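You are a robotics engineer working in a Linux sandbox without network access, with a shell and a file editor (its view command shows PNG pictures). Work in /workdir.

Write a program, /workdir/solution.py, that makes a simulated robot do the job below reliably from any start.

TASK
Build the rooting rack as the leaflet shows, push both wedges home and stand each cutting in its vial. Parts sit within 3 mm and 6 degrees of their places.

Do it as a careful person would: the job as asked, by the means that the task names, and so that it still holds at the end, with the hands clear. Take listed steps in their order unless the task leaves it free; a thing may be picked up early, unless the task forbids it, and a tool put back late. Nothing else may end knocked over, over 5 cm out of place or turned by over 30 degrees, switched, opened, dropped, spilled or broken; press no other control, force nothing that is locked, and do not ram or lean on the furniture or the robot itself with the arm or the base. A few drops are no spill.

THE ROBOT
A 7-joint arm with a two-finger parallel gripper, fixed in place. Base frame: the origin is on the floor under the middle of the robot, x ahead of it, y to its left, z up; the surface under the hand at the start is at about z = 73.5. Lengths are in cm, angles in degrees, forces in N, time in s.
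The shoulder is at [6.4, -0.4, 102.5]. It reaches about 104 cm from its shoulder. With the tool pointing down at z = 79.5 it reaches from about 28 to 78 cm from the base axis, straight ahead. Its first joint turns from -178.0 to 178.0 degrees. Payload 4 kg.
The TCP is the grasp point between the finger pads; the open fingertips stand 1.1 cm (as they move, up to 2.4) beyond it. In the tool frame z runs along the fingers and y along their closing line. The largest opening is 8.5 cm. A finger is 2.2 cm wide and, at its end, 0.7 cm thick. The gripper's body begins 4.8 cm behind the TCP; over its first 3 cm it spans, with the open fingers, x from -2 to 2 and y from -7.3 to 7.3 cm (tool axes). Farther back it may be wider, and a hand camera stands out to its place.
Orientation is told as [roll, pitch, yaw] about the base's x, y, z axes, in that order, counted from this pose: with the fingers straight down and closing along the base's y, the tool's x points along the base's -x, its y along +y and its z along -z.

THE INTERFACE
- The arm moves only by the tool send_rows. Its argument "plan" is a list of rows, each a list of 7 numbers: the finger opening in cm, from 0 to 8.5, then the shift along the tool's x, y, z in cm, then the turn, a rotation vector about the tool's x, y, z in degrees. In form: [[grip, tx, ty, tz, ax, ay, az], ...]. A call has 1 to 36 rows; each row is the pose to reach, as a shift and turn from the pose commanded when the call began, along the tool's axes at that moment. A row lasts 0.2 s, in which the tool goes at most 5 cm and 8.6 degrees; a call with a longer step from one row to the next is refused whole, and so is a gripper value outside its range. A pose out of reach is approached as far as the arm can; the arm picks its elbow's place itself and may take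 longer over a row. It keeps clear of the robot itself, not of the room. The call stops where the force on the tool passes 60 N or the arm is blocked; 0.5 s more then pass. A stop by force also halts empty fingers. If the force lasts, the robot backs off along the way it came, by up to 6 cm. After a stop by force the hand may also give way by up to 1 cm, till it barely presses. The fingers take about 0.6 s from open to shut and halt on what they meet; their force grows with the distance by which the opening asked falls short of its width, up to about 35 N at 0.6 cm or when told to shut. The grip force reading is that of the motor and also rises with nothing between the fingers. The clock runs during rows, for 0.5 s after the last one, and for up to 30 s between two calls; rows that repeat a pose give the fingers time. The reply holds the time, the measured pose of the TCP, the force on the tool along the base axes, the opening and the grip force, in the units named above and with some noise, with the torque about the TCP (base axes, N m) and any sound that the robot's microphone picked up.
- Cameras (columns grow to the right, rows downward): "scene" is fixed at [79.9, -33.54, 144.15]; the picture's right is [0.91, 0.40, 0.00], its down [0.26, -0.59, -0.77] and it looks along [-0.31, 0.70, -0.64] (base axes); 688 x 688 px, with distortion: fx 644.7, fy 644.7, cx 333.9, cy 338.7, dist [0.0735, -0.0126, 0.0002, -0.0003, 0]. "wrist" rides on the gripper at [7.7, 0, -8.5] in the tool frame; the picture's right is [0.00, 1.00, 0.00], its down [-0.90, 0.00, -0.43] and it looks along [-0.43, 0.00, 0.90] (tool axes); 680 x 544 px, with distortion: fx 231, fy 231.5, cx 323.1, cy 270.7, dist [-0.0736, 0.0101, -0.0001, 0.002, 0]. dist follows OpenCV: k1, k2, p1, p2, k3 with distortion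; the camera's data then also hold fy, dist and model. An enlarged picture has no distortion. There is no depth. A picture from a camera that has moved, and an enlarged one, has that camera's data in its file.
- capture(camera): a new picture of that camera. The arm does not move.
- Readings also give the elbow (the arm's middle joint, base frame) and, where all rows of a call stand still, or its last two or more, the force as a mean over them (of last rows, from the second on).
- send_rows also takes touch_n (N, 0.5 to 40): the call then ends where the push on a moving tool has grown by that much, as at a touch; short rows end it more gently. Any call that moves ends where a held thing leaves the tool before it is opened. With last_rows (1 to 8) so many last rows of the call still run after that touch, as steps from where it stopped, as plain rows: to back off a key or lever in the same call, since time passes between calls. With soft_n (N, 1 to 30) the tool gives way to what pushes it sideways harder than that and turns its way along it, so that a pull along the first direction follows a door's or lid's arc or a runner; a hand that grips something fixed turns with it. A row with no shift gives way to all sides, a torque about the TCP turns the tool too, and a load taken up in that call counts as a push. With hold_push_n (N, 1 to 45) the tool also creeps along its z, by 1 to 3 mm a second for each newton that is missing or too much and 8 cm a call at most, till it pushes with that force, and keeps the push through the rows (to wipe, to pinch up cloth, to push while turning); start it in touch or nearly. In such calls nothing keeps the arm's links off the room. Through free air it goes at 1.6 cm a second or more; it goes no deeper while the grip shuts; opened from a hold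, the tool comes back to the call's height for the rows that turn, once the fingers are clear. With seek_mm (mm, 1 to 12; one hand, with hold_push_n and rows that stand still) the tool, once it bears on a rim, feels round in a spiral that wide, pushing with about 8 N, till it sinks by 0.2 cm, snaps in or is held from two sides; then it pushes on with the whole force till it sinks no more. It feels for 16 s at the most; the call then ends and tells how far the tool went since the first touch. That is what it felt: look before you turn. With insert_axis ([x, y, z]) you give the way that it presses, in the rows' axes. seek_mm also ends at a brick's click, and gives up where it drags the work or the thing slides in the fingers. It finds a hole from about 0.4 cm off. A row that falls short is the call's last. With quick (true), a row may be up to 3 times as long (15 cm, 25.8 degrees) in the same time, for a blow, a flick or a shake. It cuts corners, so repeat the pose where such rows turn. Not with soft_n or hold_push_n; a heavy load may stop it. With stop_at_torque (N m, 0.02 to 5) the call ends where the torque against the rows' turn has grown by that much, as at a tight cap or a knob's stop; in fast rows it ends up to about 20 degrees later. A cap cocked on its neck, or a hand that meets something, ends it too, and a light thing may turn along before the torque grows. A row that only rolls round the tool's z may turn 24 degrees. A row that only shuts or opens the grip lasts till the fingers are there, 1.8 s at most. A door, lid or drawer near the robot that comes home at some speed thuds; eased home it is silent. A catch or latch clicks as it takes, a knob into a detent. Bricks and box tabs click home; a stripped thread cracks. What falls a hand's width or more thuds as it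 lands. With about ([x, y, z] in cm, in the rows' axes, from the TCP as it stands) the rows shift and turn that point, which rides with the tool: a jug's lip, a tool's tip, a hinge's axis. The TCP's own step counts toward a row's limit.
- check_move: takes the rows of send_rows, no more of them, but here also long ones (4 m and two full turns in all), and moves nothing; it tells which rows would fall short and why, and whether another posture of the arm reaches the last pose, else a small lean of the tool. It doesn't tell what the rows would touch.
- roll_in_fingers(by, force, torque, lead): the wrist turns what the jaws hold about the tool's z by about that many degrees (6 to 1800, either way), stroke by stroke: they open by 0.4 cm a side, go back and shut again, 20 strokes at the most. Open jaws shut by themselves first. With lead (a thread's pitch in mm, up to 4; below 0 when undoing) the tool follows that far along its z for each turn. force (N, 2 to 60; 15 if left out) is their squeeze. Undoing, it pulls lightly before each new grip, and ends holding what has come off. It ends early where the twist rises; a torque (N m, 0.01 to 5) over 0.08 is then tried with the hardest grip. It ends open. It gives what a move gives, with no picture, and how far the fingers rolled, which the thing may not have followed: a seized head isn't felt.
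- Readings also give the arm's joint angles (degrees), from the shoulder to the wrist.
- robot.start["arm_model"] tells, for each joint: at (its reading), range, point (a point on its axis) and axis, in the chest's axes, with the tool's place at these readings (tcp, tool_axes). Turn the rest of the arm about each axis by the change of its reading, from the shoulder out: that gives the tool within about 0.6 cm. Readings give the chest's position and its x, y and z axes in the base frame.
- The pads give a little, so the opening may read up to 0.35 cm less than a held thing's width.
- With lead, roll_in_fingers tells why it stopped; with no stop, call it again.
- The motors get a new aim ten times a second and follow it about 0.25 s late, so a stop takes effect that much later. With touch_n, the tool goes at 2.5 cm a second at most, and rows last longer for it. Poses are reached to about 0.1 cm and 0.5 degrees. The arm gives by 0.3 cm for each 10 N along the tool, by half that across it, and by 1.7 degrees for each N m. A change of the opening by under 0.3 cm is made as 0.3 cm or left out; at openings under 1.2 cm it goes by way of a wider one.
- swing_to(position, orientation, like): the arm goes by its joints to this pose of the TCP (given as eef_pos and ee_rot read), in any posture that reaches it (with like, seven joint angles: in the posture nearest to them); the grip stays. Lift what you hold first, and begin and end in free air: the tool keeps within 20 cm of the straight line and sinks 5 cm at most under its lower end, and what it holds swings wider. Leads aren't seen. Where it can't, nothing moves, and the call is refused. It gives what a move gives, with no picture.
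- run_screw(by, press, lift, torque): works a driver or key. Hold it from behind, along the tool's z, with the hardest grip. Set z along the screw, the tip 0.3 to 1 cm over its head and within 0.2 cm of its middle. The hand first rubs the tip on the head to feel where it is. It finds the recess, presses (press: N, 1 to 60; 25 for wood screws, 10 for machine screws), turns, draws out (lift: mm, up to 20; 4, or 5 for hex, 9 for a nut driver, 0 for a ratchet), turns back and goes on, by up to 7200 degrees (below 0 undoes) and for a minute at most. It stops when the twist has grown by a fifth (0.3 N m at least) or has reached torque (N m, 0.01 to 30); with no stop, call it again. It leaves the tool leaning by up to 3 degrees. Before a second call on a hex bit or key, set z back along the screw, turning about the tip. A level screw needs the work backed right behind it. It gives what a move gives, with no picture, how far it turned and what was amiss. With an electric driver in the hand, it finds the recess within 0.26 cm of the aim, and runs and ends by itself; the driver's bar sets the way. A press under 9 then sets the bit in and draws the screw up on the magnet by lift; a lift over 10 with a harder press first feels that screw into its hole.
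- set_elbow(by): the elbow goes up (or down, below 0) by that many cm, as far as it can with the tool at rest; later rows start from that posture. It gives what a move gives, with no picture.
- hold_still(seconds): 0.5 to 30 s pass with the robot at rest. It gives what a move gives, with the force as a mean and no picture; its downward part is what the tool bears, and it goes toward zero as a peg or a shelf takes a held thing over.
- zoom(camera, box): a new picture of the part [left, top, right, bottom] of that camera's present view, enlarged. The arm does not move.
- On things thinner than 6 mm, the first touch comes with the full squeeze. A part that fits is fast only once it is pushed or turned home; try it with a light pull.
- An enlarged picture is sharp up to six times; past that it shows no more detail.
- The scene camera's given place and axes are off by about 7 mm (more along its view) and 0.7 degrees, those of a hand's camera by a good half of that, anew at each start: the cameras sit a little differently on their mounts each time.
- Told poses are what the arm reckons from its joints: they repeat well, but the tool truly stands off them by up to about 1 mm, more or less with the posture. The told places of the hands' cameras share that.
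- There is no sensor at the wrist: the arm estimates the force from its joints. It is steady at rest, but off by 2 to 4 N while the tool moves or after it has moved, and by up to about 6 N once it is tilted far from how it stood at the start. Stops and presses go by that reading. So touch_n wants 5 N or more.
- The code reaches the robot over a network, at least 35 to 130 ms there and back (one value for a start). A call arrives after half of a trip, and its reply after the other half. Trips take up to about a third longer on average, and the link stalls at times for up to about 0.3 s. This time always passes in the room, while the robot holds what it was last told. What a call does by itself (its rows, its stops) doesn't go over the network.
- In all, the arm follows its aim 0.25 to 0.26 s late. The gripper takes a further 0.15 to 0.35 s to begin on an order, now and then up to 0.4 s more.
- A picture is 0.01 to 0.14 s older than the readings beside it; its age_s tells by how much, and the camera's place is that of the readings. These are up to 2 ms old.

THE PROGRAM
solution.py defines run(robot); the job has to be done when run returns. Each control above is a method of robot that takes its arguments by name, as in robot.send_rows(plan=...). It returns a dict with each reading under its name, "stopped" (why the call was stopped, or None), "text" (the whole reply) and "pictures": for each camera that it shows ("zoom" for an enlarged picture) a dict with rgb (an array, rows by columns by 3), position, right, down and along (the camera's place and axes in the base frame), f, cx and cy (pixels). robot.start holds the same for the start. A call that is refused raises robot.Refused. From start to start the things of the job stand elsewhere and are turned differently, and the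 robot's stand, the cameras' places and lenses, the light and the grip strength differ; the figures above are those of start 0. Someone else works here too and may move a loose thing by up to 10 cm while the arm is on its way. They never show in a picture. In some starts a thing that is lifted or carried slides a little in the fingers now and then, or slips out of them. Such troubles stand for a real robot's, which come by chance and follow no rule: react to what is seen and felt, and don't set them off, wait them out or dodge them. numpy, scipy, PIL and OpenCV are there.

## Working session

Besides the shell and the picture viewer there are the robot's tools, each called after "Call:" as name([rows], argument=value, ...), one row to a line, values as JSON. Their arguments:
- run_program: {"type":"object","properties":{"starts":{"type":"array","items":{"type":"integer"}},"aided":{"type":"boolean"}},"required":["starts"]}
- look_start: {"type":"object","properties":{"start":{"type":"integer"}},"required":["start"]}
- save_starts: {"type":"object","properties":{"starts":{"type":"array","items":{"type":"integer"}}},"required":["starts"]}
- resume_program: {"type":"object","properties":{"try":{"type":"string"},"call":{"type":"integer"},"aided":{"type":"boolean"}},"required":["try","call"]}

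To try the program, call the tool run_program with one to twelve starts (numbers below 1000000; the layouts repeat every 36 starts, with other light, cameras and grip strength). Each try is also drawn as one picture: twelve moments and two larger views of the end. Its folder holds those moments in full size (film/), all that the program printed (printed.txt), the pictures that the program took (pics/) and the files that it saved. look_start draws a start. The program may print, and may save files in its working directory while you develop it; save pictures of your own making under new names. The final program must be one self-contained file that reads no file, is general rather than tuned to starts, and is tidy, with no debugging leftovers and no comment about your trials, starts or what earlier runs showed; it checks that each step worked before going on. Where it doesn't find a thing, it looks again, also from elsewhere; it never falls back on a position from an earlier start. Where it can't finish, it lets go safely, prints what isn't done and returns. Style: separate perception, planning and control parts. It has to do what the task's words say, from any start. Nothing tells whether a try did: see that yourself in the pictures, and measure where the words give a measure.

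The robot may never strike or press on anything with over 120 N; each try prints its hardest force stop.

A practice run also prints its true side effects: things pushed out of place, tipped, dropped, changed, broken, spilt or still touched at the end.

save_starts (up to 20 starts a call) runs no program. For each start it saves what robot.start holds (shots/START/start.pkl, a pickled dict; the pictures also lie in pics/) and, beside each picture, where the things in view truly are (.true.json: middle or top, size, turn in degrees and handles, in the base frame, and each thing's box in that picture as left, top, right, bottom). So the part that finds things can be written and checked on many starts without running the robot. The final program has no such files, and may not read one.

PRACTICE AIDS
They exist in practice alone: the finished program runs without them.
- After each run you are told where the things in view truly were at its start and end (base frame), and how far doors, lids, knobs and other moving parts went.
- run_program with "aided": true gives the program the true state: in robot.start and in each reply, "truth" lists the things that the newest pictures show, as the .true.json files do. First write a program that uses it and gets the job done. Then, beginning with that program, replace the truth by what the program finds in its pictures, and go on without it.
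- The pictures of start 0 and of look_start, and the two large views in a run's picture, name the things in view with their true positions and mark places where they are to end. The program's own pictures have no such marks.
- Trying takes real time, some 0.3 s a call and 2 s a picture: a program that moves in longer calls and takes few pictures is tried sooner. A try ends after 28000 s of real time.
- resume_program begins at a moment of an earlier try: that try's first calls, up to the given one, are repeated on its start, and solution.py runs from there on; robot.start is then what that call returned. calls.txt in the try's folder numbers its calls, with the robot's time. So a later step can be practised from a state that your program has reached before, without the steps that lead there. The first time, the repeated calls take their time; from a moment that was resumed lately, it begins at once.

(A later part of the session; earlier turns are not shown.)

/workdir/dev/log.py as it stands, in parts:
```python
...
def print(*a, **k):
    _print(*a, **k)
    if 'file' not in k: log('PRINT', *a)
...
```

Call:
run_program(starts=[3628,3667,3675,3715,3755,3794,3834,3874,3913,3958])

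```text
start 3628: the program ran to its end; ended at 968 s after 704 calls; force stops 0; side effects: none; picture: runs/077_start3628/film.png
truly, at the start (base frame, cm): side cheek middle [27.3, 57.0, 79.6], turned -45.0 degrees; locking wedge middle [3.8, 50.0, 75.4], turned -39.0 degrees; side cheek middle [59.1, 25.2, 79.6], turned -45.0 degrees; locking wedge middle [18.8, 46.9, 75.4], turned -64.0 degrees; top rail middle [29.8, 27.7, 76.1], turned -45.0 degrees; rooting vial middle [21.6, 70.9, 79.9], turned -100.0 degrees; tradescantia cutting middle [65.6, 15.6, 75.8], turned -4.0 degrees; rooting vial middle [20.1, 55.4, 79.9], turned -13.0 degrees; pothos cutting middle [44.4, 24.9, 75.8], turned -151.0 degrees; rooting vial middle [10.9, 63.9, 79.9], turned 45.0 degrees; coleus cutting middle [56.2, 2.2, 75.9], turned -42.0 degrees; rooting vial middle [12.7, 39.0, 79.9], turned -121.0 degrees; philodendron cutting middle [58.0, 0.2, 75.8], turned 131.0 degrees; slate sign middle [20.3, 65.5, 76.8], turned -45.0 degrees; work board middle [37.1, 34.9, 76.6], turned -45.0 degrees; rooting rack base middle [42.2, 40.1, 75.4], turned -45.0 degrees
truly, at the end (base frame, cm): side cheek middle [32.4, 49.8, 80.2], turned -45.0 degrees; locking wedge middle [52.1, 30.2, 84.4], turned 135.0 degrees; side cheek middle [52.0, 30.4, 80.2], turned -45.0 degrees; locking wedge middle [32.2, 50.0, 84.4], turned -45.0 degrees; top rail middle [42.2, 40.1, 82.9], turned -45.0 degrees; rooting vial middle [44.5, 37.9, 80.7], turned -101.0 degrees; tradescantia cutting middle [35.4, 46.8, 87.8], turned 85.0 degrees; rooting vial middle [35.4, 46.9, 80.7], turned -13.0 degrees; pothos cutting middle [39.9, 42.4, 87.7], turned -134.0 degrees; rooting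 vial middle [49.0, 33.3, 80.7], turned -45.0 degrees; coleus cutting middle [44.4, 37.8, 87.7], turned -153.0 degrees; rooting vial middle [39.9, 42.3, 80.7], turned -120.0 degrees; philodendron cutting middle [49.0, 33.4, 87.8], turned -142.0 degrees; slate sign middle [39.7, 37.6, 77.2], turned -45.0 degrees; work board middle [37.1, 34.9, 76.6], turned -45.0 degrees; rooting rack base middle [42.2, 40.1, 75.4], turned -45.0 degrees
Not done: nothing

start 3667: the program ran to its end; ended at 1093 s after 755 calls; force stops 0; side effects: none; picture: runs/077_start3667/film.png
truly, at the start (base frame, cm): side cheek middle [20.3, 57.0, 79.6], turned -45.0 degrees; locking wedge middle [15.1, 28.5, 75.4], turned 129.0 degrees; side cheek middle [52.1, 25.2, 79.6], turned -45.0 degrees; locking wedge middle [36.2, 24.8, 75.4], turned 135.0 degrees; top rail middle [22.7, 27.7, 76.1], turned -45.0 degrees; rooting vial middle [24.3, 35.7, 79.9], turned -134.0 degrees; tradescantia cutting middle [65.3, 21.8, 75.7], turned 75.0 degrees; rooting vial middle [4.7, 52.6, 79.9], turned -18.0 degrees; pothos cutting middle [54.1, 19.7, 75.8], turned 148.0 degrees; rooting vial middle [12.5, 84.9, 74.9], turned -44.0 degrees; coleus cutting middle [46.4, 18.2, 81.3], turned -45.0 degrees; rooting vial middle [6.6, 72.6, 79.9], turned 81.0 degrees; philodendron cutting middle [48.4, -1.4, 75.8], turned -20.0 degrees; slate sign middle [13.2, 65.5, 76.8], turned -45.0 degrees; work board middle [30.0, 34.9, 76.6], turned -45.0 degrees; rooting rack base middle [35.1, 40.1, 75.4], turned -45.0 degrees
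truly, at the end (base frame, cm): side cheek middle [25.4, 49.9, 80.2], turned -45.0 degrees; locking wedge middle [25.2, 50.0, 84.4], turned -46.0 degrees; side cheek middle [44.9, 30.3, 80.2], turned -45.0 degrees; locking wedge middle [45.0, 30.1, 84.4], turned 135.0 degrees; top rail middle [35.1, 40.1, 82.9], turned -45.0 degrees; rooting vial middle [28.4, 46.9, 80.7], turned -119.0 degrees; tradescantia cutting middle [28.3, 46.9, 87.8], turned 47.0 degrees; rooting vial middle [32.9, 42.4, 80.7], turned -18.0 degrees; pothos cutting middle [32.9, 42.4, 87.7], turned -134.0 degrees; rooting vial middle [41.9, 33.3, 80.7], turned -101.0 degrees; coleus cutting middle [37.4, 37.9, 87.7], turned -45.0 degrees; rooting vial middle [37.4, 37.9, 80.7], turned 81.0 degrees; philodendron cutting middle [41.9, 33.3, 87.8], turned -143.0 degrees; slate sign middle [32.7, 37.6, 77.2], turned -45.0 degrees; work board middle [30.0, 34.9, 76.6], turned -45.0 degrees; rooting rack base middle [35.1, 40.1, 75.4], turned -45.0 degrees
vial 3: the vial is not where it was
vial 4: the vial lies otherwise than it seemed
vial 4: the vial is not where it was
Not done: nothing

start 3675: the program ran to its end; ended at 1013 s after 735 calls; force stops 0; side effects: none; picture: runs/077_start3675/film.png
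truly, at the start (base frame, cm): side cheek middle [41.5, 50.0, 79.6], turned -45.0 degrees; locking wedge middle [15.0, 45.2, 75.4], turned -64.0 degrees; side cheek middle [73.3, 18.1, 79.6], turned -45.0 degrees; locking wedge middle [77.9, -4.7, 75.4], turned -102.0 degrees; top rail middle [43.9, 20.6, 76.1], turned -45.0 degrees; rooting vial middle [31.1, 56.1, 79.9], turned -48.0 degrees; tradescantia cutting middle [59.3, -0.1, 75.8], turned -142.0 degrees; rooting vial middle [55.2, 45.0, 79.9], turned 7.0 degrees; pothos cutting middle [77.8, 9.2, 75.8], turned 86.0 degrees; rooting vial middle [38.5, 35.7, 79.9], turned 91.0 degrees; coleus cutting middle [56.7, 20.2, 75.8], turned 33.0 degrees; rooting vial middle [61.7, 39.0, 79.9], turned -46.0 degrees; philodendron cutting middle [69.0, -7.4, 75.8], turned 42.0 degrees; slate sign middle [34.4, 58.4, 76.8], turned -45.0 degrees; work board middle [51.2, 27.9, 76.6], turned -45.0 degrees; rooting rack base middle [56.3, 33.0, 75.4], turned -45.0 degrees
truly, at the end (base frame, cm): side cheek middle [46.6, 42.7, 80.2], turned -45.0 degrees; locking wedge middle [46.4, 42.9, 84.4], turned -45.0 degrees; side cheek middle [66.1, 23.2, 80.2], turned -45.0 degrees; locking wedge middle [66.2, 23.1, 84.4], turned 135.0 degrees; top rail middle [56.3, 33.0, 82.9], turned -45.0 degrees; rooting vial middle [63.0, 26.2, 80.7], turned -123.0 degrees; tradescantia cutting middle [49.5, 39.8, 87.8], turned -141.0 degrees; rooting vial middle [49.5, 39.8, 80.7], turned -8.0 degrees; pothos cutting middle [54.1, 35.2, 87.7], turned 166.0 degrees; rooting vial middle [58.6, 30.7, 80.7], turned 91.0 degrees; coleus cutting middle [58.6, 30.7, 87.7], turned 159.0 degrees; rooting vial middle [54.1, 35.3, 80.7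], turned -31.0 degrees; philodendron cutting middle [63.1, 26.2, 87.8], turned 136.0 degrees; slate sign middle [53.9, 30.5, 77.2], turned -45.0 degrees; work board middle [51.2, 27.9, 76.6], turned -45.0 degrees; rooting rack base middle [56.3, 33.0, 75.4], turned -45.0 degrees
Not done: nothing

start 3715: the program ran to its end; ended at 1117 s after 767 calls; force stops 0; side effects: none; picture: runs/077_start3715/film.png
truly, at the start (base frame, cm): side cheek middle [34.4, 57.0, 79.6], turned -45.0 degrees; locking wedge middle [14.0, 62.7, 75.4], turned -37.0 degrees; side cheek middle [66.2, 25.2, 79.6], turned -45.0 degrees; locking wedge middle [48.1, 11.3, 75.4], turned -125.0 degrees; top rail middle [36.9, 27.7, 76.1], turned -45.0 degrees; rooting vial middle [13.1, 45.9, 79.9], turned 113.0 degrees; tradescantia cutting middle [71.4, 18.6, 75.8], turned 54.0 degrees; rooting vial middle [9.7, 56.1, 79.9], turned -104.0 degrees; pothos cutting middle [73.0, 5.4, 75.8], turned -29.0 degrees; rooting vial middle [27.8, 45.0, 79.9], turned -6.0 degrees; coleus cutting middle [59.2, 13.4, 75.8], turned -139.0 degrees; rooting vial middle [31.5, 69.0, 79.9], turned -33.0 degrees; philodendron cutting middle [57.2, 3.8, 75.8], turned 14.0 degrees; slate sign middle [27.3, 65.5, 76.8], turned -45.0 degrees; work board middle [44.1, 34.9, 76.6], turned -45.0 degrees
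truly, at the end (base frame, cm): side cheek middle [39.6, 49.9, 80.2], turned -45.0 degrees; locking wedge middle [39.4, 50.0, 84.4], turned -45.0 degrees; side cheek middle [59.1, 30.3, 80.2], turned -45.0 degrees; locking wedge middle [59.2, 30.2, 84.4], turned 135.0 degrees; top rail middle [49.3, 40.1, 82.9], turned -45.0 degrees; rooting vial middle [51.6, 37.9, 80.7], turned 39.0 degrees; tradescantia cutting middle [42.6, 46.9, 87.8], turned 51.0 degrees; rooting vial middle [56.1, 33.3, 80.7], turned 151.0 degrees; pothos cutting middle [47.2, 42.3, 87.7], turned -179.0 degrees; rooting vial middle [42.6, 46.9, 80.7], turned -36.0 degrees; coleus cutting middle [51.6, 37.9, 87.7], turned -141.0 degrees; rooting vial middle [47.1, 42.4, 80.7], turned -32.0 degrees; philodendron cutting middle [56.2, 33.3, 87.8], turned 167.0 degrees; slate sign middle [46.8, 37.6, 77.2], turned -45.0 degrees; work board middle [44.1, 34.9, 76.6], turned -45.0 degrees; rooting rack base middle [49.3, 40.1, 75.4], turned -45.0 degrees
vial 2: the vial is not where it was
Not done: nothing

start 3755: the program ran to its end; ended at 1147 s after 799 calls; force stops 0; side effects: none; picture: runs/077_start3755/film.png
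truly, at the start (base frame, cm): side cheek middle [37.9, 53.5, 79.6], turned -45.0 degrees; locking wedge middle [53.9, 46.0, 75.4], turned -57.0 degrees; side cheek middle [69.8, 21.7, 79.6], turned -45.0 degrees; locking wedge middle [63.0, -4.8, 75.4], turned 54.0 degrees; top rail middle [40.4, 24.2, 76.1], turned -45.0 degrees; rooting vial middle [12.0, 48.6, 79.9], turned -70.0 degrees; tradescantia cutting middle [77.6, 17.5, 75.8], turned 165.0 degrees; rooting vial middle [24.8, 59.8, 79.9], turned -84.0 degrees; pothos cutting middle [75.6, 10.0, 75.8], turned -125.0 degrees; rooting vial middle [36.7, 41.6, 79.9], turned -136.0 degrees; coleus cutting middle [57.9, 12.4, 76.0], turned 131.0 degrees; rooting vial middle [44.0, 56.7, 79.9], turned 59.0 degrees; philodendron cutting middle [47.3, 28.5, 75.8], turned -153.0 degrees; slate sign middle [30.9, 62.0, 76.8], turned -45.0 degrees; work board middle [47.7, 31.4, 76.6], turned -45.0 degrees; rooting rack base middle [52.8, 36.5, 75.4], turned -45.0 degrees
truly, at the end (base frame, cm): side cheek middle [43.1, 46.3, 80.2], turned -45.0 degrees; locking wedge middle [62.7, 26.6, 84.4], turned 135.0 degrees; side cheek middle [62.6, 26.8, 80.2], turned -45.0 degrees; locking wedge middle [42.8, 46.5, 84.4], turned -45.0 degrees; top rail middle [52.8, 36.5, 82.9], turned -45.0 degrees; rooting vial middle [59.6, 29.7, 80.7], turned -71.0 degrees; tradescantia cutting middle [46.1, 43.3, 87.8], turned -159.0 degrees; rooting vial middle [55.1, 34.3, 80.7], turned -84.0 degrees; pothos cutting middle [50.6, 38.8, 87.7], turned 166.0 degrees; rooting vial middle [46.1, 43.3, 80.7], turned -150.0 degrees; coleus cutting middle [55.2, 34.3, 87.7], turned -160.0 degrees; rooting vial middle [50.5, 38.8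, 80.7], turned 15.0 degrees; philodendron cutting middle [59.6, 29.8, 87.8], turned -163.0 degrees; slate sign middle [50.3, 34.1, 77.2], turned -45.0 degrees; work board middle [47.7, 31.4, 76.6], turned -45.0 degrees; rooting rack base middle [52.8, 36.5, 75.4], turned -45.0 degrees
vial 2: the vial has slid in the fingers
purple cutting: something close by is not where it was
red cutting: the red cutting lies otherwise than it seemed
Not done: nothing

start 3794: the program ran to its end; ended at 1017 s after 729 calls; force stops 0; side effects: none; picture: runs/077_start3794/film.png
truly, at the start (base frame, cm): side cheek middle [30.9, 53.5, 79.6], turned -45.0 degrees; locking wedge middle [14.9, 58.0, 75.4], turned -17.0 degrees; side cheek middle [62.7, 21.7, 79.6], turned -45.0 degrees; locking wedge middle [40.2, 25.7, 75.4], turned 103.0 degrees; top rail middle [33.3, 24.1, 76.1], turned -45.0 degrees; rooting vial middle [29.6, 62.7, 79.9], turned 34.0 degrees; tradescantia cutting middle [72.7, 9.2, 75.8], turned 120.0 degrees; rooting vial middle [34.9, 58.7, 79.9], turned -12.0 degrees; pothos cutting middle [24.5, 25.0, 75.8], turned -132.0 degrees; rooting vial middle [6.9, 47.9, 79.9], turned 126.0 degrees; coleus cutting middle [49.3, 19.3, 75.8], turned 16.0 degrees; rooting vial middle [16.8, 46.0, 79.9], turned 18.0 degrees; philodendron cutting middle [47.4, 5.6, 75.8], turned -104.0 degrees; slate sign middle [23.8, 62.0, 76.8], turned -45.0 degrees; work board middle [40.6, 31.4, 76.6], turned -45.0 degrees; rooting rack base middle [45.7, 36.5, 75.4], turned -45.0 degrees
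truly, at the end (base frame, cm): side cheek middle [36.0, 46.3, 80.2], turned -45.0 degrees; locking wedge middle [35.8, 46.4, 84.4], turned -45.0 degrees; side cheek middle [55.5, 26.8, 80.2], turned -45.0 degrees; locking wedge middle [55.7, 26.6, 84.4], turned 135.0 degrees; top rail middle [45.8, 36.5, 82.9], turned -45.0 degrees; rooting vial middle [43.5, 38.8, 80.7], turned 49.0 degrees; tradescantia cutting middle [39.0, 43.4, 87.8], turned -126.0 degrees; rooting vial middle [39.0, 43.3, 80.7], turned -42.0 degrees; pothos cutting middle [43.6, 38.8, 87.7], turned -163.0 degrees; rooting vial middle [52.5, 29.8, 80.7], turned 21.0 degrees; coleus cutting middle [48.1, 34.2, 87.7], turned -177.0 degrees; rooting vial middle [48.0, 34.2, 80.7], turned 19.0 degrees; philodendron cutting middle [52.6, 29.8, 87.8], turned -164.0 degrees; slate sign middle [43.2, 34.1, 77.2], turned -45.0 degrees; work board middle [40.6, 31.4, 76.6], turned -45.0 degrees; rooting rack base middle [45.7, 36.5, 75.4], turned -45.0 degrees
vial 2: the vial is not where it was
vial 3: something close by is not where it was
Not done: nothing

start 3834: the program ran to its end; ended at 1462 s after 1009 calls; force stops 0; side effects: none; picture: runs/077_start3834/film.png
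truly, at the start (base frame, cm): side cheek middle [34.4, 50.0, 79.6], turned -45.0 degrees; locking wedge middle [39.2, 28.1, 75.4], turned -168.0 degrees; side cheek middle [66.2, 18.1, 79.6], turned -45.0 degrees; locking wedge middle [72.4, 0.7, 75.4], turned -4.0 degrees; top rail middle [36.9, 20.6, 76.1], turned -45.0 degrees; rooting vial middle [6.4, 44.0, 79.9], turned -117.0 degrees; tradescantia cutting middle [54.4, -3.2, 75.6], turned -48.0 degrees; rooting vial middle [44.5, 25.5, 79.9], turned 49.0 degrees; pothos cutting middle [49.9, 2.8, 75.8], turned 47.0 degrees; rooting vial middle [17.9, 35.6, 79.9], turned -155.0 degrees; coleus cutting middle [64.6, 9.4, 75.8], turned 179.0 degrees; rooting vial middle [21.8, 58.5, 79.9], turned 70.0 degrees; philodendron cutting middle [71.5, 11.4, 75.8], turned -140.0 degrees; slate sign middle [27.3, 58.4, 76.8], turned -45.0 degrees; work board middle [44.1, 27.9, 76.6], turned -45.0 degrees; rooting rack base middle [49.2, 33.0, 75.4], turned -45.0 degrees
truly, at the end (base frame, cm): side cheek middle [39.5, 42.9, 80.2], turned -45.0 degrees; locking wedge middle [39.4, 43.1, 84.4], turned -45.0 degrees; side cheek middle [59.1, 23.3, 80.2], turned -45.0 degrees; locking wedge middle [59.2, 23.2, 84.4], turned 135.0 degrees; top rail middle [49.3, 33.1, 82.9], turned -45.0 degrees; rooting vial middle [56.1, 26.3, 80.7], turned -132.0 degrees; tradescantia cutting middle [42.5, 39.9, 87.8], turned 51.0 degrees; rooting vial middle [47.1, 35.4, 80.7], turned 49.0 degrees; pothos cutting middle [47.1, 35.4, 87.7], turned -179.0 degrees; rooting vial middle [42.5, 39.9, 80.7], turned -155.0 degrees; coleus cutting middle [51.5, 30.9, 87.7], turned -174.0 degrees; rooting vial middle [51.5, 30.8, 80.7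], turned 70.0 degrees; philodendron cutting middle [56.2, 26.2, 87.8], turned -164.0 degrees; slate sign middle [46.9, 30.6, 77.2], turned -45.0 degrees; work board middle [44.2, 28.0, 76.6], turned -45.0 degrees; rooting rack base middle [49.3, 33.1, 75.4], turned -45.0 degrees
Not done: nothing

start 3874: the program ran to its end; ended at 1223 s after 791 calls; force stops 0; side effects: none; picture: runs/077_start3874/film.png
truly, at the start (base frame, cm): side cheek middle [34.4, 64.1, 79.6], turned -45.0 degrees; locking wedge middle [30.9, 60.3, 75.4], turned -48.0 degrees; side cheek middle [66.2, 32.3, 79.6], turned -45.0 degrees; locking wedge middle [41.8, 21.6, 75.4], turned 121.0 degrees; top rail middle [36.9, 34.8, 76.1], turned -45.0 degrees; rooting vial middle [10.0, 59.0, 79.9], turned -46.0 degrees; tradescantia cutting middle [71.4, 29.8, 75.8], turned -50.0 degrees; rooting vial middle [12.2, 64.9, 79.9], turned -58.0 degrees; pothos cutting middle [74.2, 21.2, 75.8], turned 153.0 degrees; rooting vial middle [31.9, 73.3, 79.9], turned -125.0 degrees; coleus cutting middle [45.2, 38.1, 75.8], turned 77.0 degrees; rooting vial middle [23.9, 69.2, 79.9], turned -128.0 degrees; philodendron cutting middle [67.0, 7.3, 75.8], turned -103.0 degrees; slate sign middle [27.3, 72.6, 76.8], turned -45.0 degrees; work board middle [44.1, 42.0, 76.6], turned -45.0 degrees; rooting rack base middle [49.3, 47.1, 75.4], turned -45.0 degrees
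truly, at the end (base frame, cm): side cheek middle [39.5, 56.9, 80.2], turned -45.0 degrees; locking wedge middle [59.2, 37.2, 84.4], turned 135.0 degrees; side cheek middle [59.0, 37.4, 80.2], turned -45.0 degrees; locking wedge middle [39.4, 57.0, 84.4], turned -45.0 degrees; top rail middle [49.3, 47.2, 82.9], turned -45.0 degrees; rooting vial middle [56.0, 40.4, 80.7], turned -136.0 degrees; tradescantia cutting middle [42.5, 54.0, 87.8], turned 174.0 degrees; rooting vial middle [47.0, 49.4, 80.7], turned -118.0 degrees; pothos cutting middle [47.1, 49.5, 87.7], turned 166.0 degrees; rooting vial middle [51.5, 44.9, 80.7], turned -155.0 degrees; coleus cutting middle [51.6, 44.9, 87.7], turned 154.0 degrees; rooting vial middle [42.5, 54.0, 80.7], turned -143.0 degrees; philodendron cutting middle [56.0, 40.4, 87.8], turned 167.0 degrees; slate sign middle [46.8, 44.6, 77.2], turned -45.0 degrees; work board middle [44.1, 42.0, 76.6], turned -45.0 degrees; rooting rack base middle [49.3, 47.1, 75.4], turned -45.0 degrees
slate: the vial is not where it was
right wedge: the wedge lies otherwise than it seemed
right wedge: the wedge lies otherwise than it seemed
right wedge: the wedge was not gripped
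Not done: nothing

start 3913: the program ran to its end; ended at 955 s after 701 calls; force stops 0; side effects: none; picture: runs/077_start3913/film.png
truly, at the start (base frame, cm): side cheek middle [57.0, -34.4, 79.6], turned -135.0 degrees; locking wedge middle [64.3, -18.4, 75.4], turned 35.0 degrees; side cheek middle [25.2, -66.2, 79.6], turned -135.0 degrees; locking wedge middle [52.6, -48.8, 75.4], turned -164.0 degrees; top rail middle [27.7, -36.9, 76.1], turned -135.0 degrees; rooting vial middle [38.0, -38.0, 79.9], turned -111.0 degrees; tradescantia cutting middle [14.2, -70.5, 75.8], turned -91.0 degrees; rooting vial middle [44.5, -14.6, 79.9], turned -133.0 degrees; pothos cutting middle [-2.7, -63.5, 75.8], turned 83.0 degrees; rooting vial middle [32.8, -40.7, 79.9], turned 59.0 degrees; coleus cutting middle [22.9, -72.2, 75.8], turned -163.0 degrees; rooting vial middle [57.6, -27.2, 79.9], turned -118.0 degrees; philodendron cutting middle [17.4, -56.0, 75.8], turned 125.0 degrees; slate sign middle [65.5, -27.3, 76.8], turned -135.0 degrees; work board middle [34.9, -44.1, 76.6], turned -135.0 degrees; rooting rack base middle [40.0, -49.3, 75.4], turned -135.0 degrees
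truly, at the end (base frame, cm): side cheek middle [49.8, -39.5, 80.2], turned -135.0 degrees; locking wedge middle [30.1, -59.1, 84.4], turned 45.0 degrees; side cheek middle [30.3, -59.0, 80.2], turned -135.0 degrees; locking wedge middle [50.0, -39.3, 84.4], turned -135.0 degrees; top rail middle [40.0, -49.3, 82.9], turned -135.0 degrees; rooting vial middle [46.8, -42.4, 80.7], turned -126.0 degrees; tradescantia cutting middle [46.8, -42.4, 87.8], turned -21.0 degrees; rooting vial middle [33.2, -56.0, 80.7], turned 137.0 degrees; pothos cutting middle [42.4, -47.0, 87.7], turned 121.0 degrees; rooting vial middle [42.3, -47.0, 80.7], turned 30.0 degrees; coleus cutting middle [37.8, -51.5, 87.7], turned 109.0 degrees; rooting vial middle [37.8, -51.5, 80.7], turned -117.0 degrees; philodendron cutting middle [33.3, -56.0, 87.8], turned 106.0 degrees; slate sign middle [37.6, -46.8, 77.2], turned -135.0 degrees; work board middle [34.9, -44.1, 76.6], turned -135.0 degrees; rooting rack base middle [40.0, -49.3, 75.4], turned -135.0 degrees
Not done: nothing

start 3958: the program ran to its end; ended at 1036 s after 749 calls; force stops 0; side effects: none; picture: runs/077_start3958/film.png
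truly, at the start (base frame, cm): side cheek middle [34.4, 50.0, 79.6], turned -45.0 degrees; locking wedge middle [59.3, 33.6, 75.4], turned -50.0 degrees; side cheek middle [66.2, 18.1, 79.6], turned -45.0 degrees; locking wedge middle [49.2, 3.0, 75.4], turned -150.0 degrees; top rail middle [36.9, 20.6, 76.1], turned -45.0 degrees; rooting vial middle [18.5, 62.2, 79.9], turned 148.0 degrees; tradescantia cutting middle [53.3, -2.4, 75.8], turned -140.0 degrees; rooting vial middle [17.3, 35.9, 79.9], turned 42.0 degrees; pothos cutting middle [70.6, -2.8, 75.8], turned -178.0 degrees; rooting vial middle [50.9, 20.5, 79.9], turned 141.0 degrees; coleus cutting middle [64.8, 9.4, 75.8], turned -44.0 degrees; rooting vial middle [23.3, 57.1, 79.9], turned 171.0 degrees; philodendron cutting middle [56.9, 8.2, 75.8], turned -144.0 degrees; slate sign middle [27.3, 58.4, 76.8], turned -45.0 degrees; work board middle [44.1, 27.9, 76.6], turned -45.0 degrees; rooting rack base middle [49.3, 33.0, 75.4], turned -45.0 degrees
truly, at the end (base frame, cm): side cheek middle [39.5, 42.7, 80.2], turned -45.0 degrees; locking wedge middle [59.2, 23.2, 84.4], turned 135.0 degrees; side cheek middle [59.0, 23.3, 80.2], turned -45.0 degrees; locking wedge middle [39.3, 42.9, 84.4], turned -45.0 degrees; top rail middle [49.3, 33.0, 82.9], turned -45.0 degrees; rooting vial middle [56.1, 26.3, 80.7], turned 148.0 degrees; tradescantia cutting middle [42.5, 39.8, 87.8], turned -171.0 degrees; rooting vial middle [47.0, 35.3, 80.7], turned 43.0 degrees; pothos cutting middle [47.0, 35.3, 87.7], turned -150.0 degrees; rooting vial middle [42.5, 39.7, 80.7], turned 141.0 degrees; coleus cutting middle [51.6, 30.8, 87.7], turned -171.0 degrees; rooting vial middle [51.5, 30.8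, 80.7], turned 171.0 degrees; philodendron cutting middle [56.1, 26.3, 87.8], turned -163.0 degrees; slate sign middle [46.8, 30.5, 77.2], turned -45.0 degrees; work board middle [44.1, 27.9, 76.6], turned -45.0 degrees; rooting rack base middle [49.3, 33.0, 75.4], turned -45.0 degrees
Not done: nothing
```

```bash
cd /workdir; ls runs/077_start3628; cat > dev/chk77.py <<'E'
import numpy as np
# true end positions as told by run_program: base, yaw, cheeks, wedges, rail, slate, vials, cuttings (purple, green, red, yellow)
D={
3628:((42.2,40.1),-45,[(32.4,49.8),(52.0,30.4)],[(32.2,50.0),(52.1,30.2)],(42.2,40.1),(39.7,37.6),[(44.5,37.9),(35.4,46.9),(49.0,33.3),(39.9,42.3)],[(35.4,46.8),(39.9,42.4),(44.4,37.8),(49.0,33.4)]),
3667:((35.1,40.1),-45,[(25.4,49.9),(44.9,30.3)],[(25.2,50.0),(45.0,30.1)],(35.1,40.1),(32.7,37.6),[(28.4,46.9),(32.9,42.4),(41.9,33.3),(37.4,37.9)],[(28.3,46.9),(32.9,42.4),(37.4,37.9),(41.9,33.3)]),
3675:((56.3,33.0),-45,[(46.6,42.7),(66.1,23.2)],[(46.4,42.9),(66.2,23.1)],(56.3,33.0),(53.9,30.5),[(63.0,26.2),(49.5,39.8),(58.6,30.7),(54.1,35.3)],[(49.5,39.8),(54.1,35.2),(58.6,30.7),(63.1,26.2)]),
3715:((49.3,40.1),-45,[(39.6,49.9),(59.1,30.3)],[(39.4,50.0),(59.2,30.2)],(49.3,40.1),(46.8,37.6),[(51.6,37.9),(56.1,33.3),(42.6,46.9),(47.1,42.4)],[(42.6,46.9),(47.2,42.3),(51.6,37.9),(56.2,33.3)]),
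3755:((52.8,36.5),-45,[(43.1,46.3),(62.6,26.8)],[(42.8,46.5),(62.7,26.6)],(52.8,36.5),(50.3,34.1),[(59.6,29.7),(55.1,34.3),(46.1,43.3),(50.5,38.8)],[(46.1,43.3),(50.6,38.8),(55.2,34.3),(59.6,29.8)]),
3794:((45.7,36.5),-45,[(36.0,46.3),(55.5,26.8)],[(35.8,46.4),(55.7,26.6)],(45.8,36.5),(43.2,34.1),[(43.5,38.8),(39.0,43.3),(52.5,29.8),(48.0,34.2)],[(39.0,43.4),(43.6,38.8),(48.1,34.2),(52.6,29.8)]),
3834:((49.3,33.1),-45,[(39.5,42.9),(59.1,23.3)],[(39.4,43.1),(59.2,23.2)],(49.3,33.1),(46.9,30.6),[(56.1,26.3),(47.1,35.4),(42.5,39.9),(51.5,30.8)],[(42.5,39.9),(47.1,35.4),(51.5,30.9),(56.2,26.2)]),
3874:((49.3,47.1),-45,[(39.5,56.9),(59.0,37.4)],[(39.4,57.0),(59.2,37.2)],(49.3,47.2),(46.8,44.6),[(56.0,40.4),(47.0,49.4),(51.5,44.9),(42.5,54.0)],[(42.5,54.0),(47.1,49.5),(51.6,44.9),(56.0,40.4)]),
3913:((40.0,-49.3),-135,[(49.8,-39.5),(30.3,-59.0)],[(50.0,-39.3),(30.1,-59.1)],(40.0,-49.3),(37.6,-46.8),[(46.8,-42.4),(33.2,-56.0),(42.3,-47.0),(37.8,-51.5)],[(46.8,-42.4),(42.4,-47.0),(37.8,-51.5),(33.3,-56.0)]),
3958:((49.3,33.0),-45,[(39.5,42.7),(59.0,23.3)],[(39.3,42.9),(59.2,23.2)],(49.3,33.0),(46.8,30.5),[(56.1,26.3),(47.0,35.3),(42.5,39.7),(51.5,30.8)],[(42.5,39.8),(47.0,35.3),(51.6,30.8),(56.1,26.3)]),
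}
S=[(x,0) for x in(-9.6,-3.2,3.2,9.6)]
for s,(b,yaw,ch,we,ra,sl,vi,cu) in D.items():
    a=np.radians(yaw);R=np.array([[np.cos(a),np.sin(a)],[-np.sin(a),np.cos(a)]]);L=lambda p:(np.atleast_2d(p)-b)@R.T
    e=lambda p,g:np.linalg.norm(p-np.array(g),axis=1).max()*10
    v=L(vi);v=v[v[:,0].argsort()]
    print(s,'mm off: cheeks %.1f wedges %.1f rail %.1f slate %.1f vials %.1f cuttings(in order) %.1f'%(e(L(ch),[(-13.8,0),(13.8,0)]),e(L(we),[(-14,0),(14,0)]),e(L(ra),[(0,0)]),e(L(sl),[(0,-3.5)]),e(v,S),e(L(cu),S)))
E
python3 dev/chk77.py
```

```text
calls.txt
film
film.png
pics
printed.txt
solution.py
3628 mm off: cheeks 0.7 wedges 1.0 rail 0.0 slate 0.4 vials 0.7 cuttings(in order) 0.9
3667 mm off: cheeks 0.7 wedges 1.0 rail 0.0 slate 0.8 vials 0.9 cuttings(in order) 0.7
3675 mm off: cheeks 0.8 wedges 0.0 rail 0.0 slate 0.8 vials 0.9 cuttings(in order) 0.9
3715 mm off: cheeks 0.7 wedges 0.0 rail 0.0 slate 0.4 vials 0.9 cuttings(in order) 1.7
3755 mm off: cheeks 0.7 wedges 1.4 rail 0.0 slate 0.8 vials 0.9 cuttings(in order) 1.5
3794 mm off: cheeks 0.7 wedges 1.0 rail 1.0 slate 0.8 vials 0.9 cuttings(in order) 1.7
3834 mm off: cheeks 0.6 wedges 1.0 rail 0.0 slate 0.8 vials 0.7 cuttings(in order) 1.6
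3874 mm off: cheeks 0.8 wedges 0.0 rail 1.0 slate 0.4 vials 1.2 cuttings(in order) 1.5
3913 mm off: cheeks 0.8 wedges 1.4 rail 0.0 slate 0.8 vials 1.1 cuttings(in order) 1.4
3958 mm off: cheeks 0.8 wedges 1.0 rail 0.0 slate 0.4 vials 0.9 cuttings(in order) 0.9
```

View /workdir/runs/077_start3667/film.png

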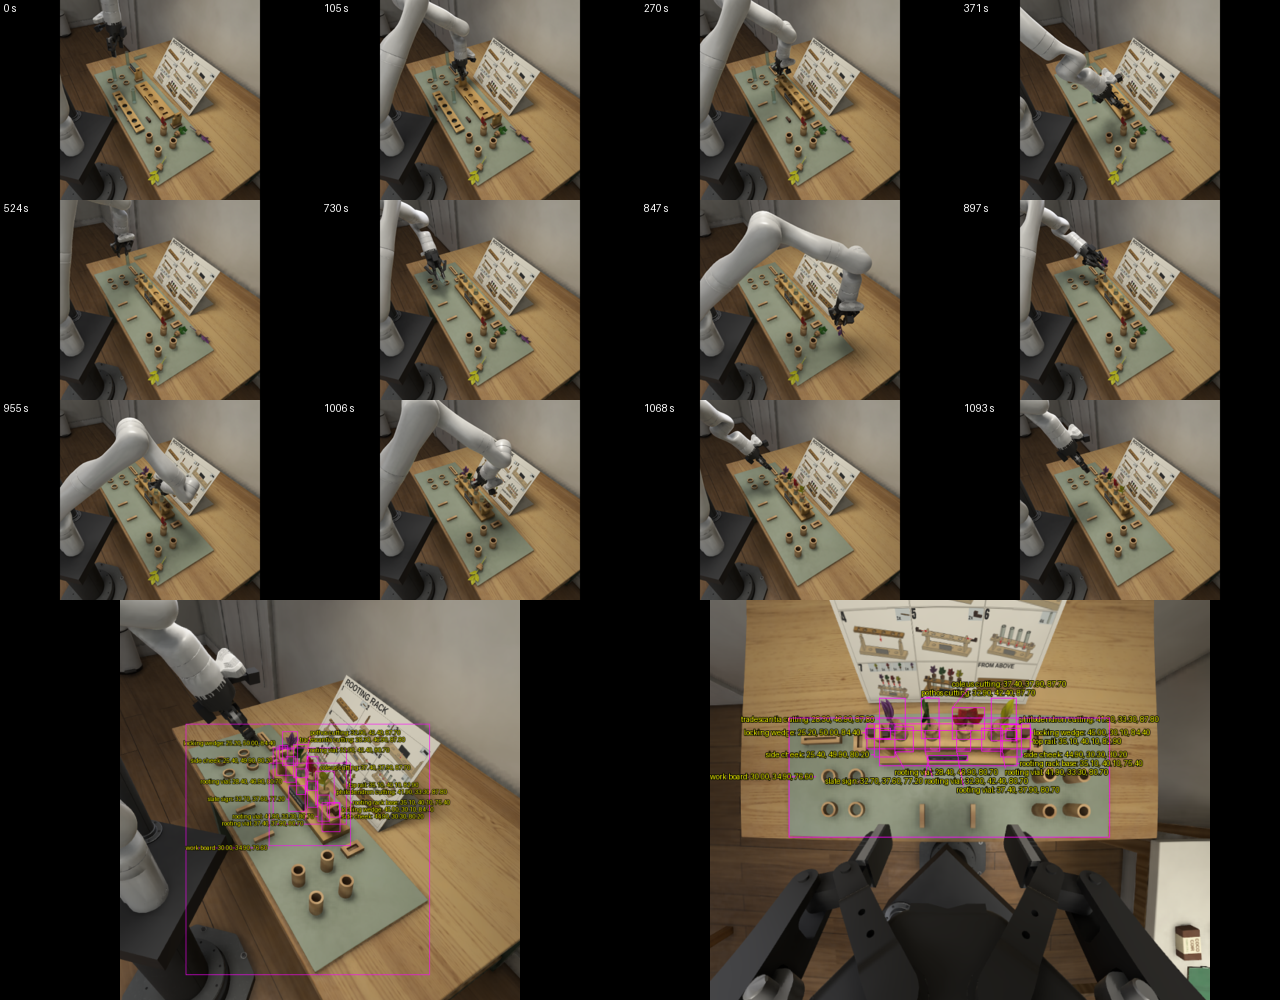

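View /workdir/runs/077_start3874/film.png

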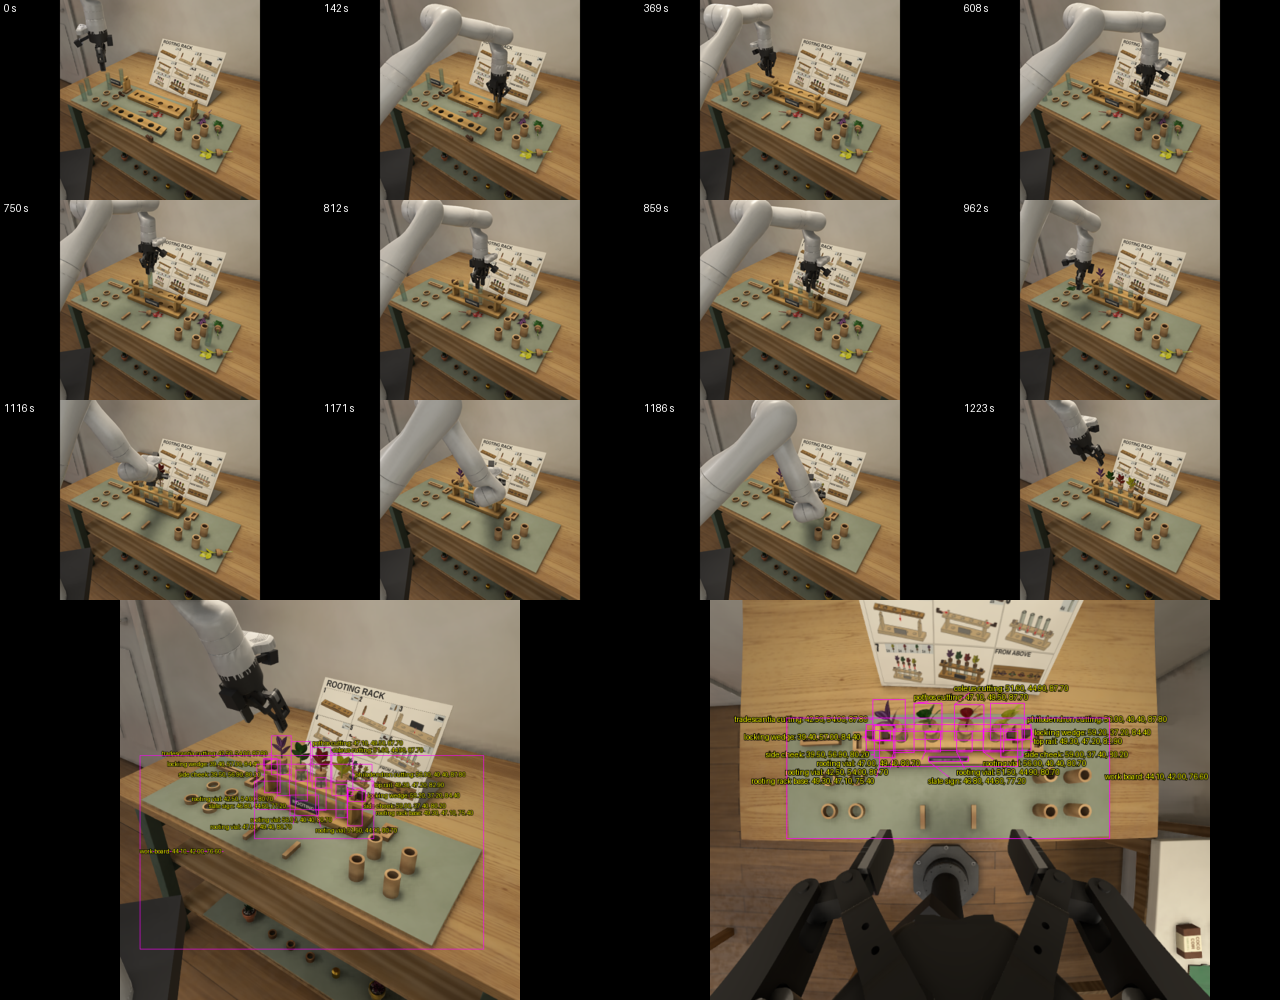

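```bash
cd /workdir; ls runs/077_start3628/pics | tail -4; ls runs/077_start3628/film; cat > dev/ends.py <<'E'
import sys,glob,cv2,numpy as np
T=[]
for r in sorted(glob.glob(f'runs/{sys.argv[1]}_start*')):
    f=sorted(glob.glob(r+'/pics/*wrist*.png'),key=lambda p:int(p.split('/')[-1].split('_')[0]))[-1]
    im=cv2.imread(f)[90:260,195:455]; im=cv2.resize(im,None,fx=1.75,fy=1.75,interpolation=cv2.INTER_CUBIC)
    cv2.putText(im,r.split('start')[1],(4,18),0,0.6,(0,0,255),2); T.append(im)
while len(T)%4: T.append(T[0]*0)
cv2.imwrite('view/ends.png',np.vstack([np.hstack(T[i:i+4]) for i in range(0,len(T),4)]))
E
python3 dev/ends.py 077
```

```text
729_wrist.json
729_wrist.png
732_wrist.json
732_wrist.png
00_0s.png
01_103s.png
02_255s.png
03_363s.png
04_449s.png
05_605s.png
06_658s.png
07_750s.png
08_806s.png
09_858s.png
10_932s.png
11_968s.png
```

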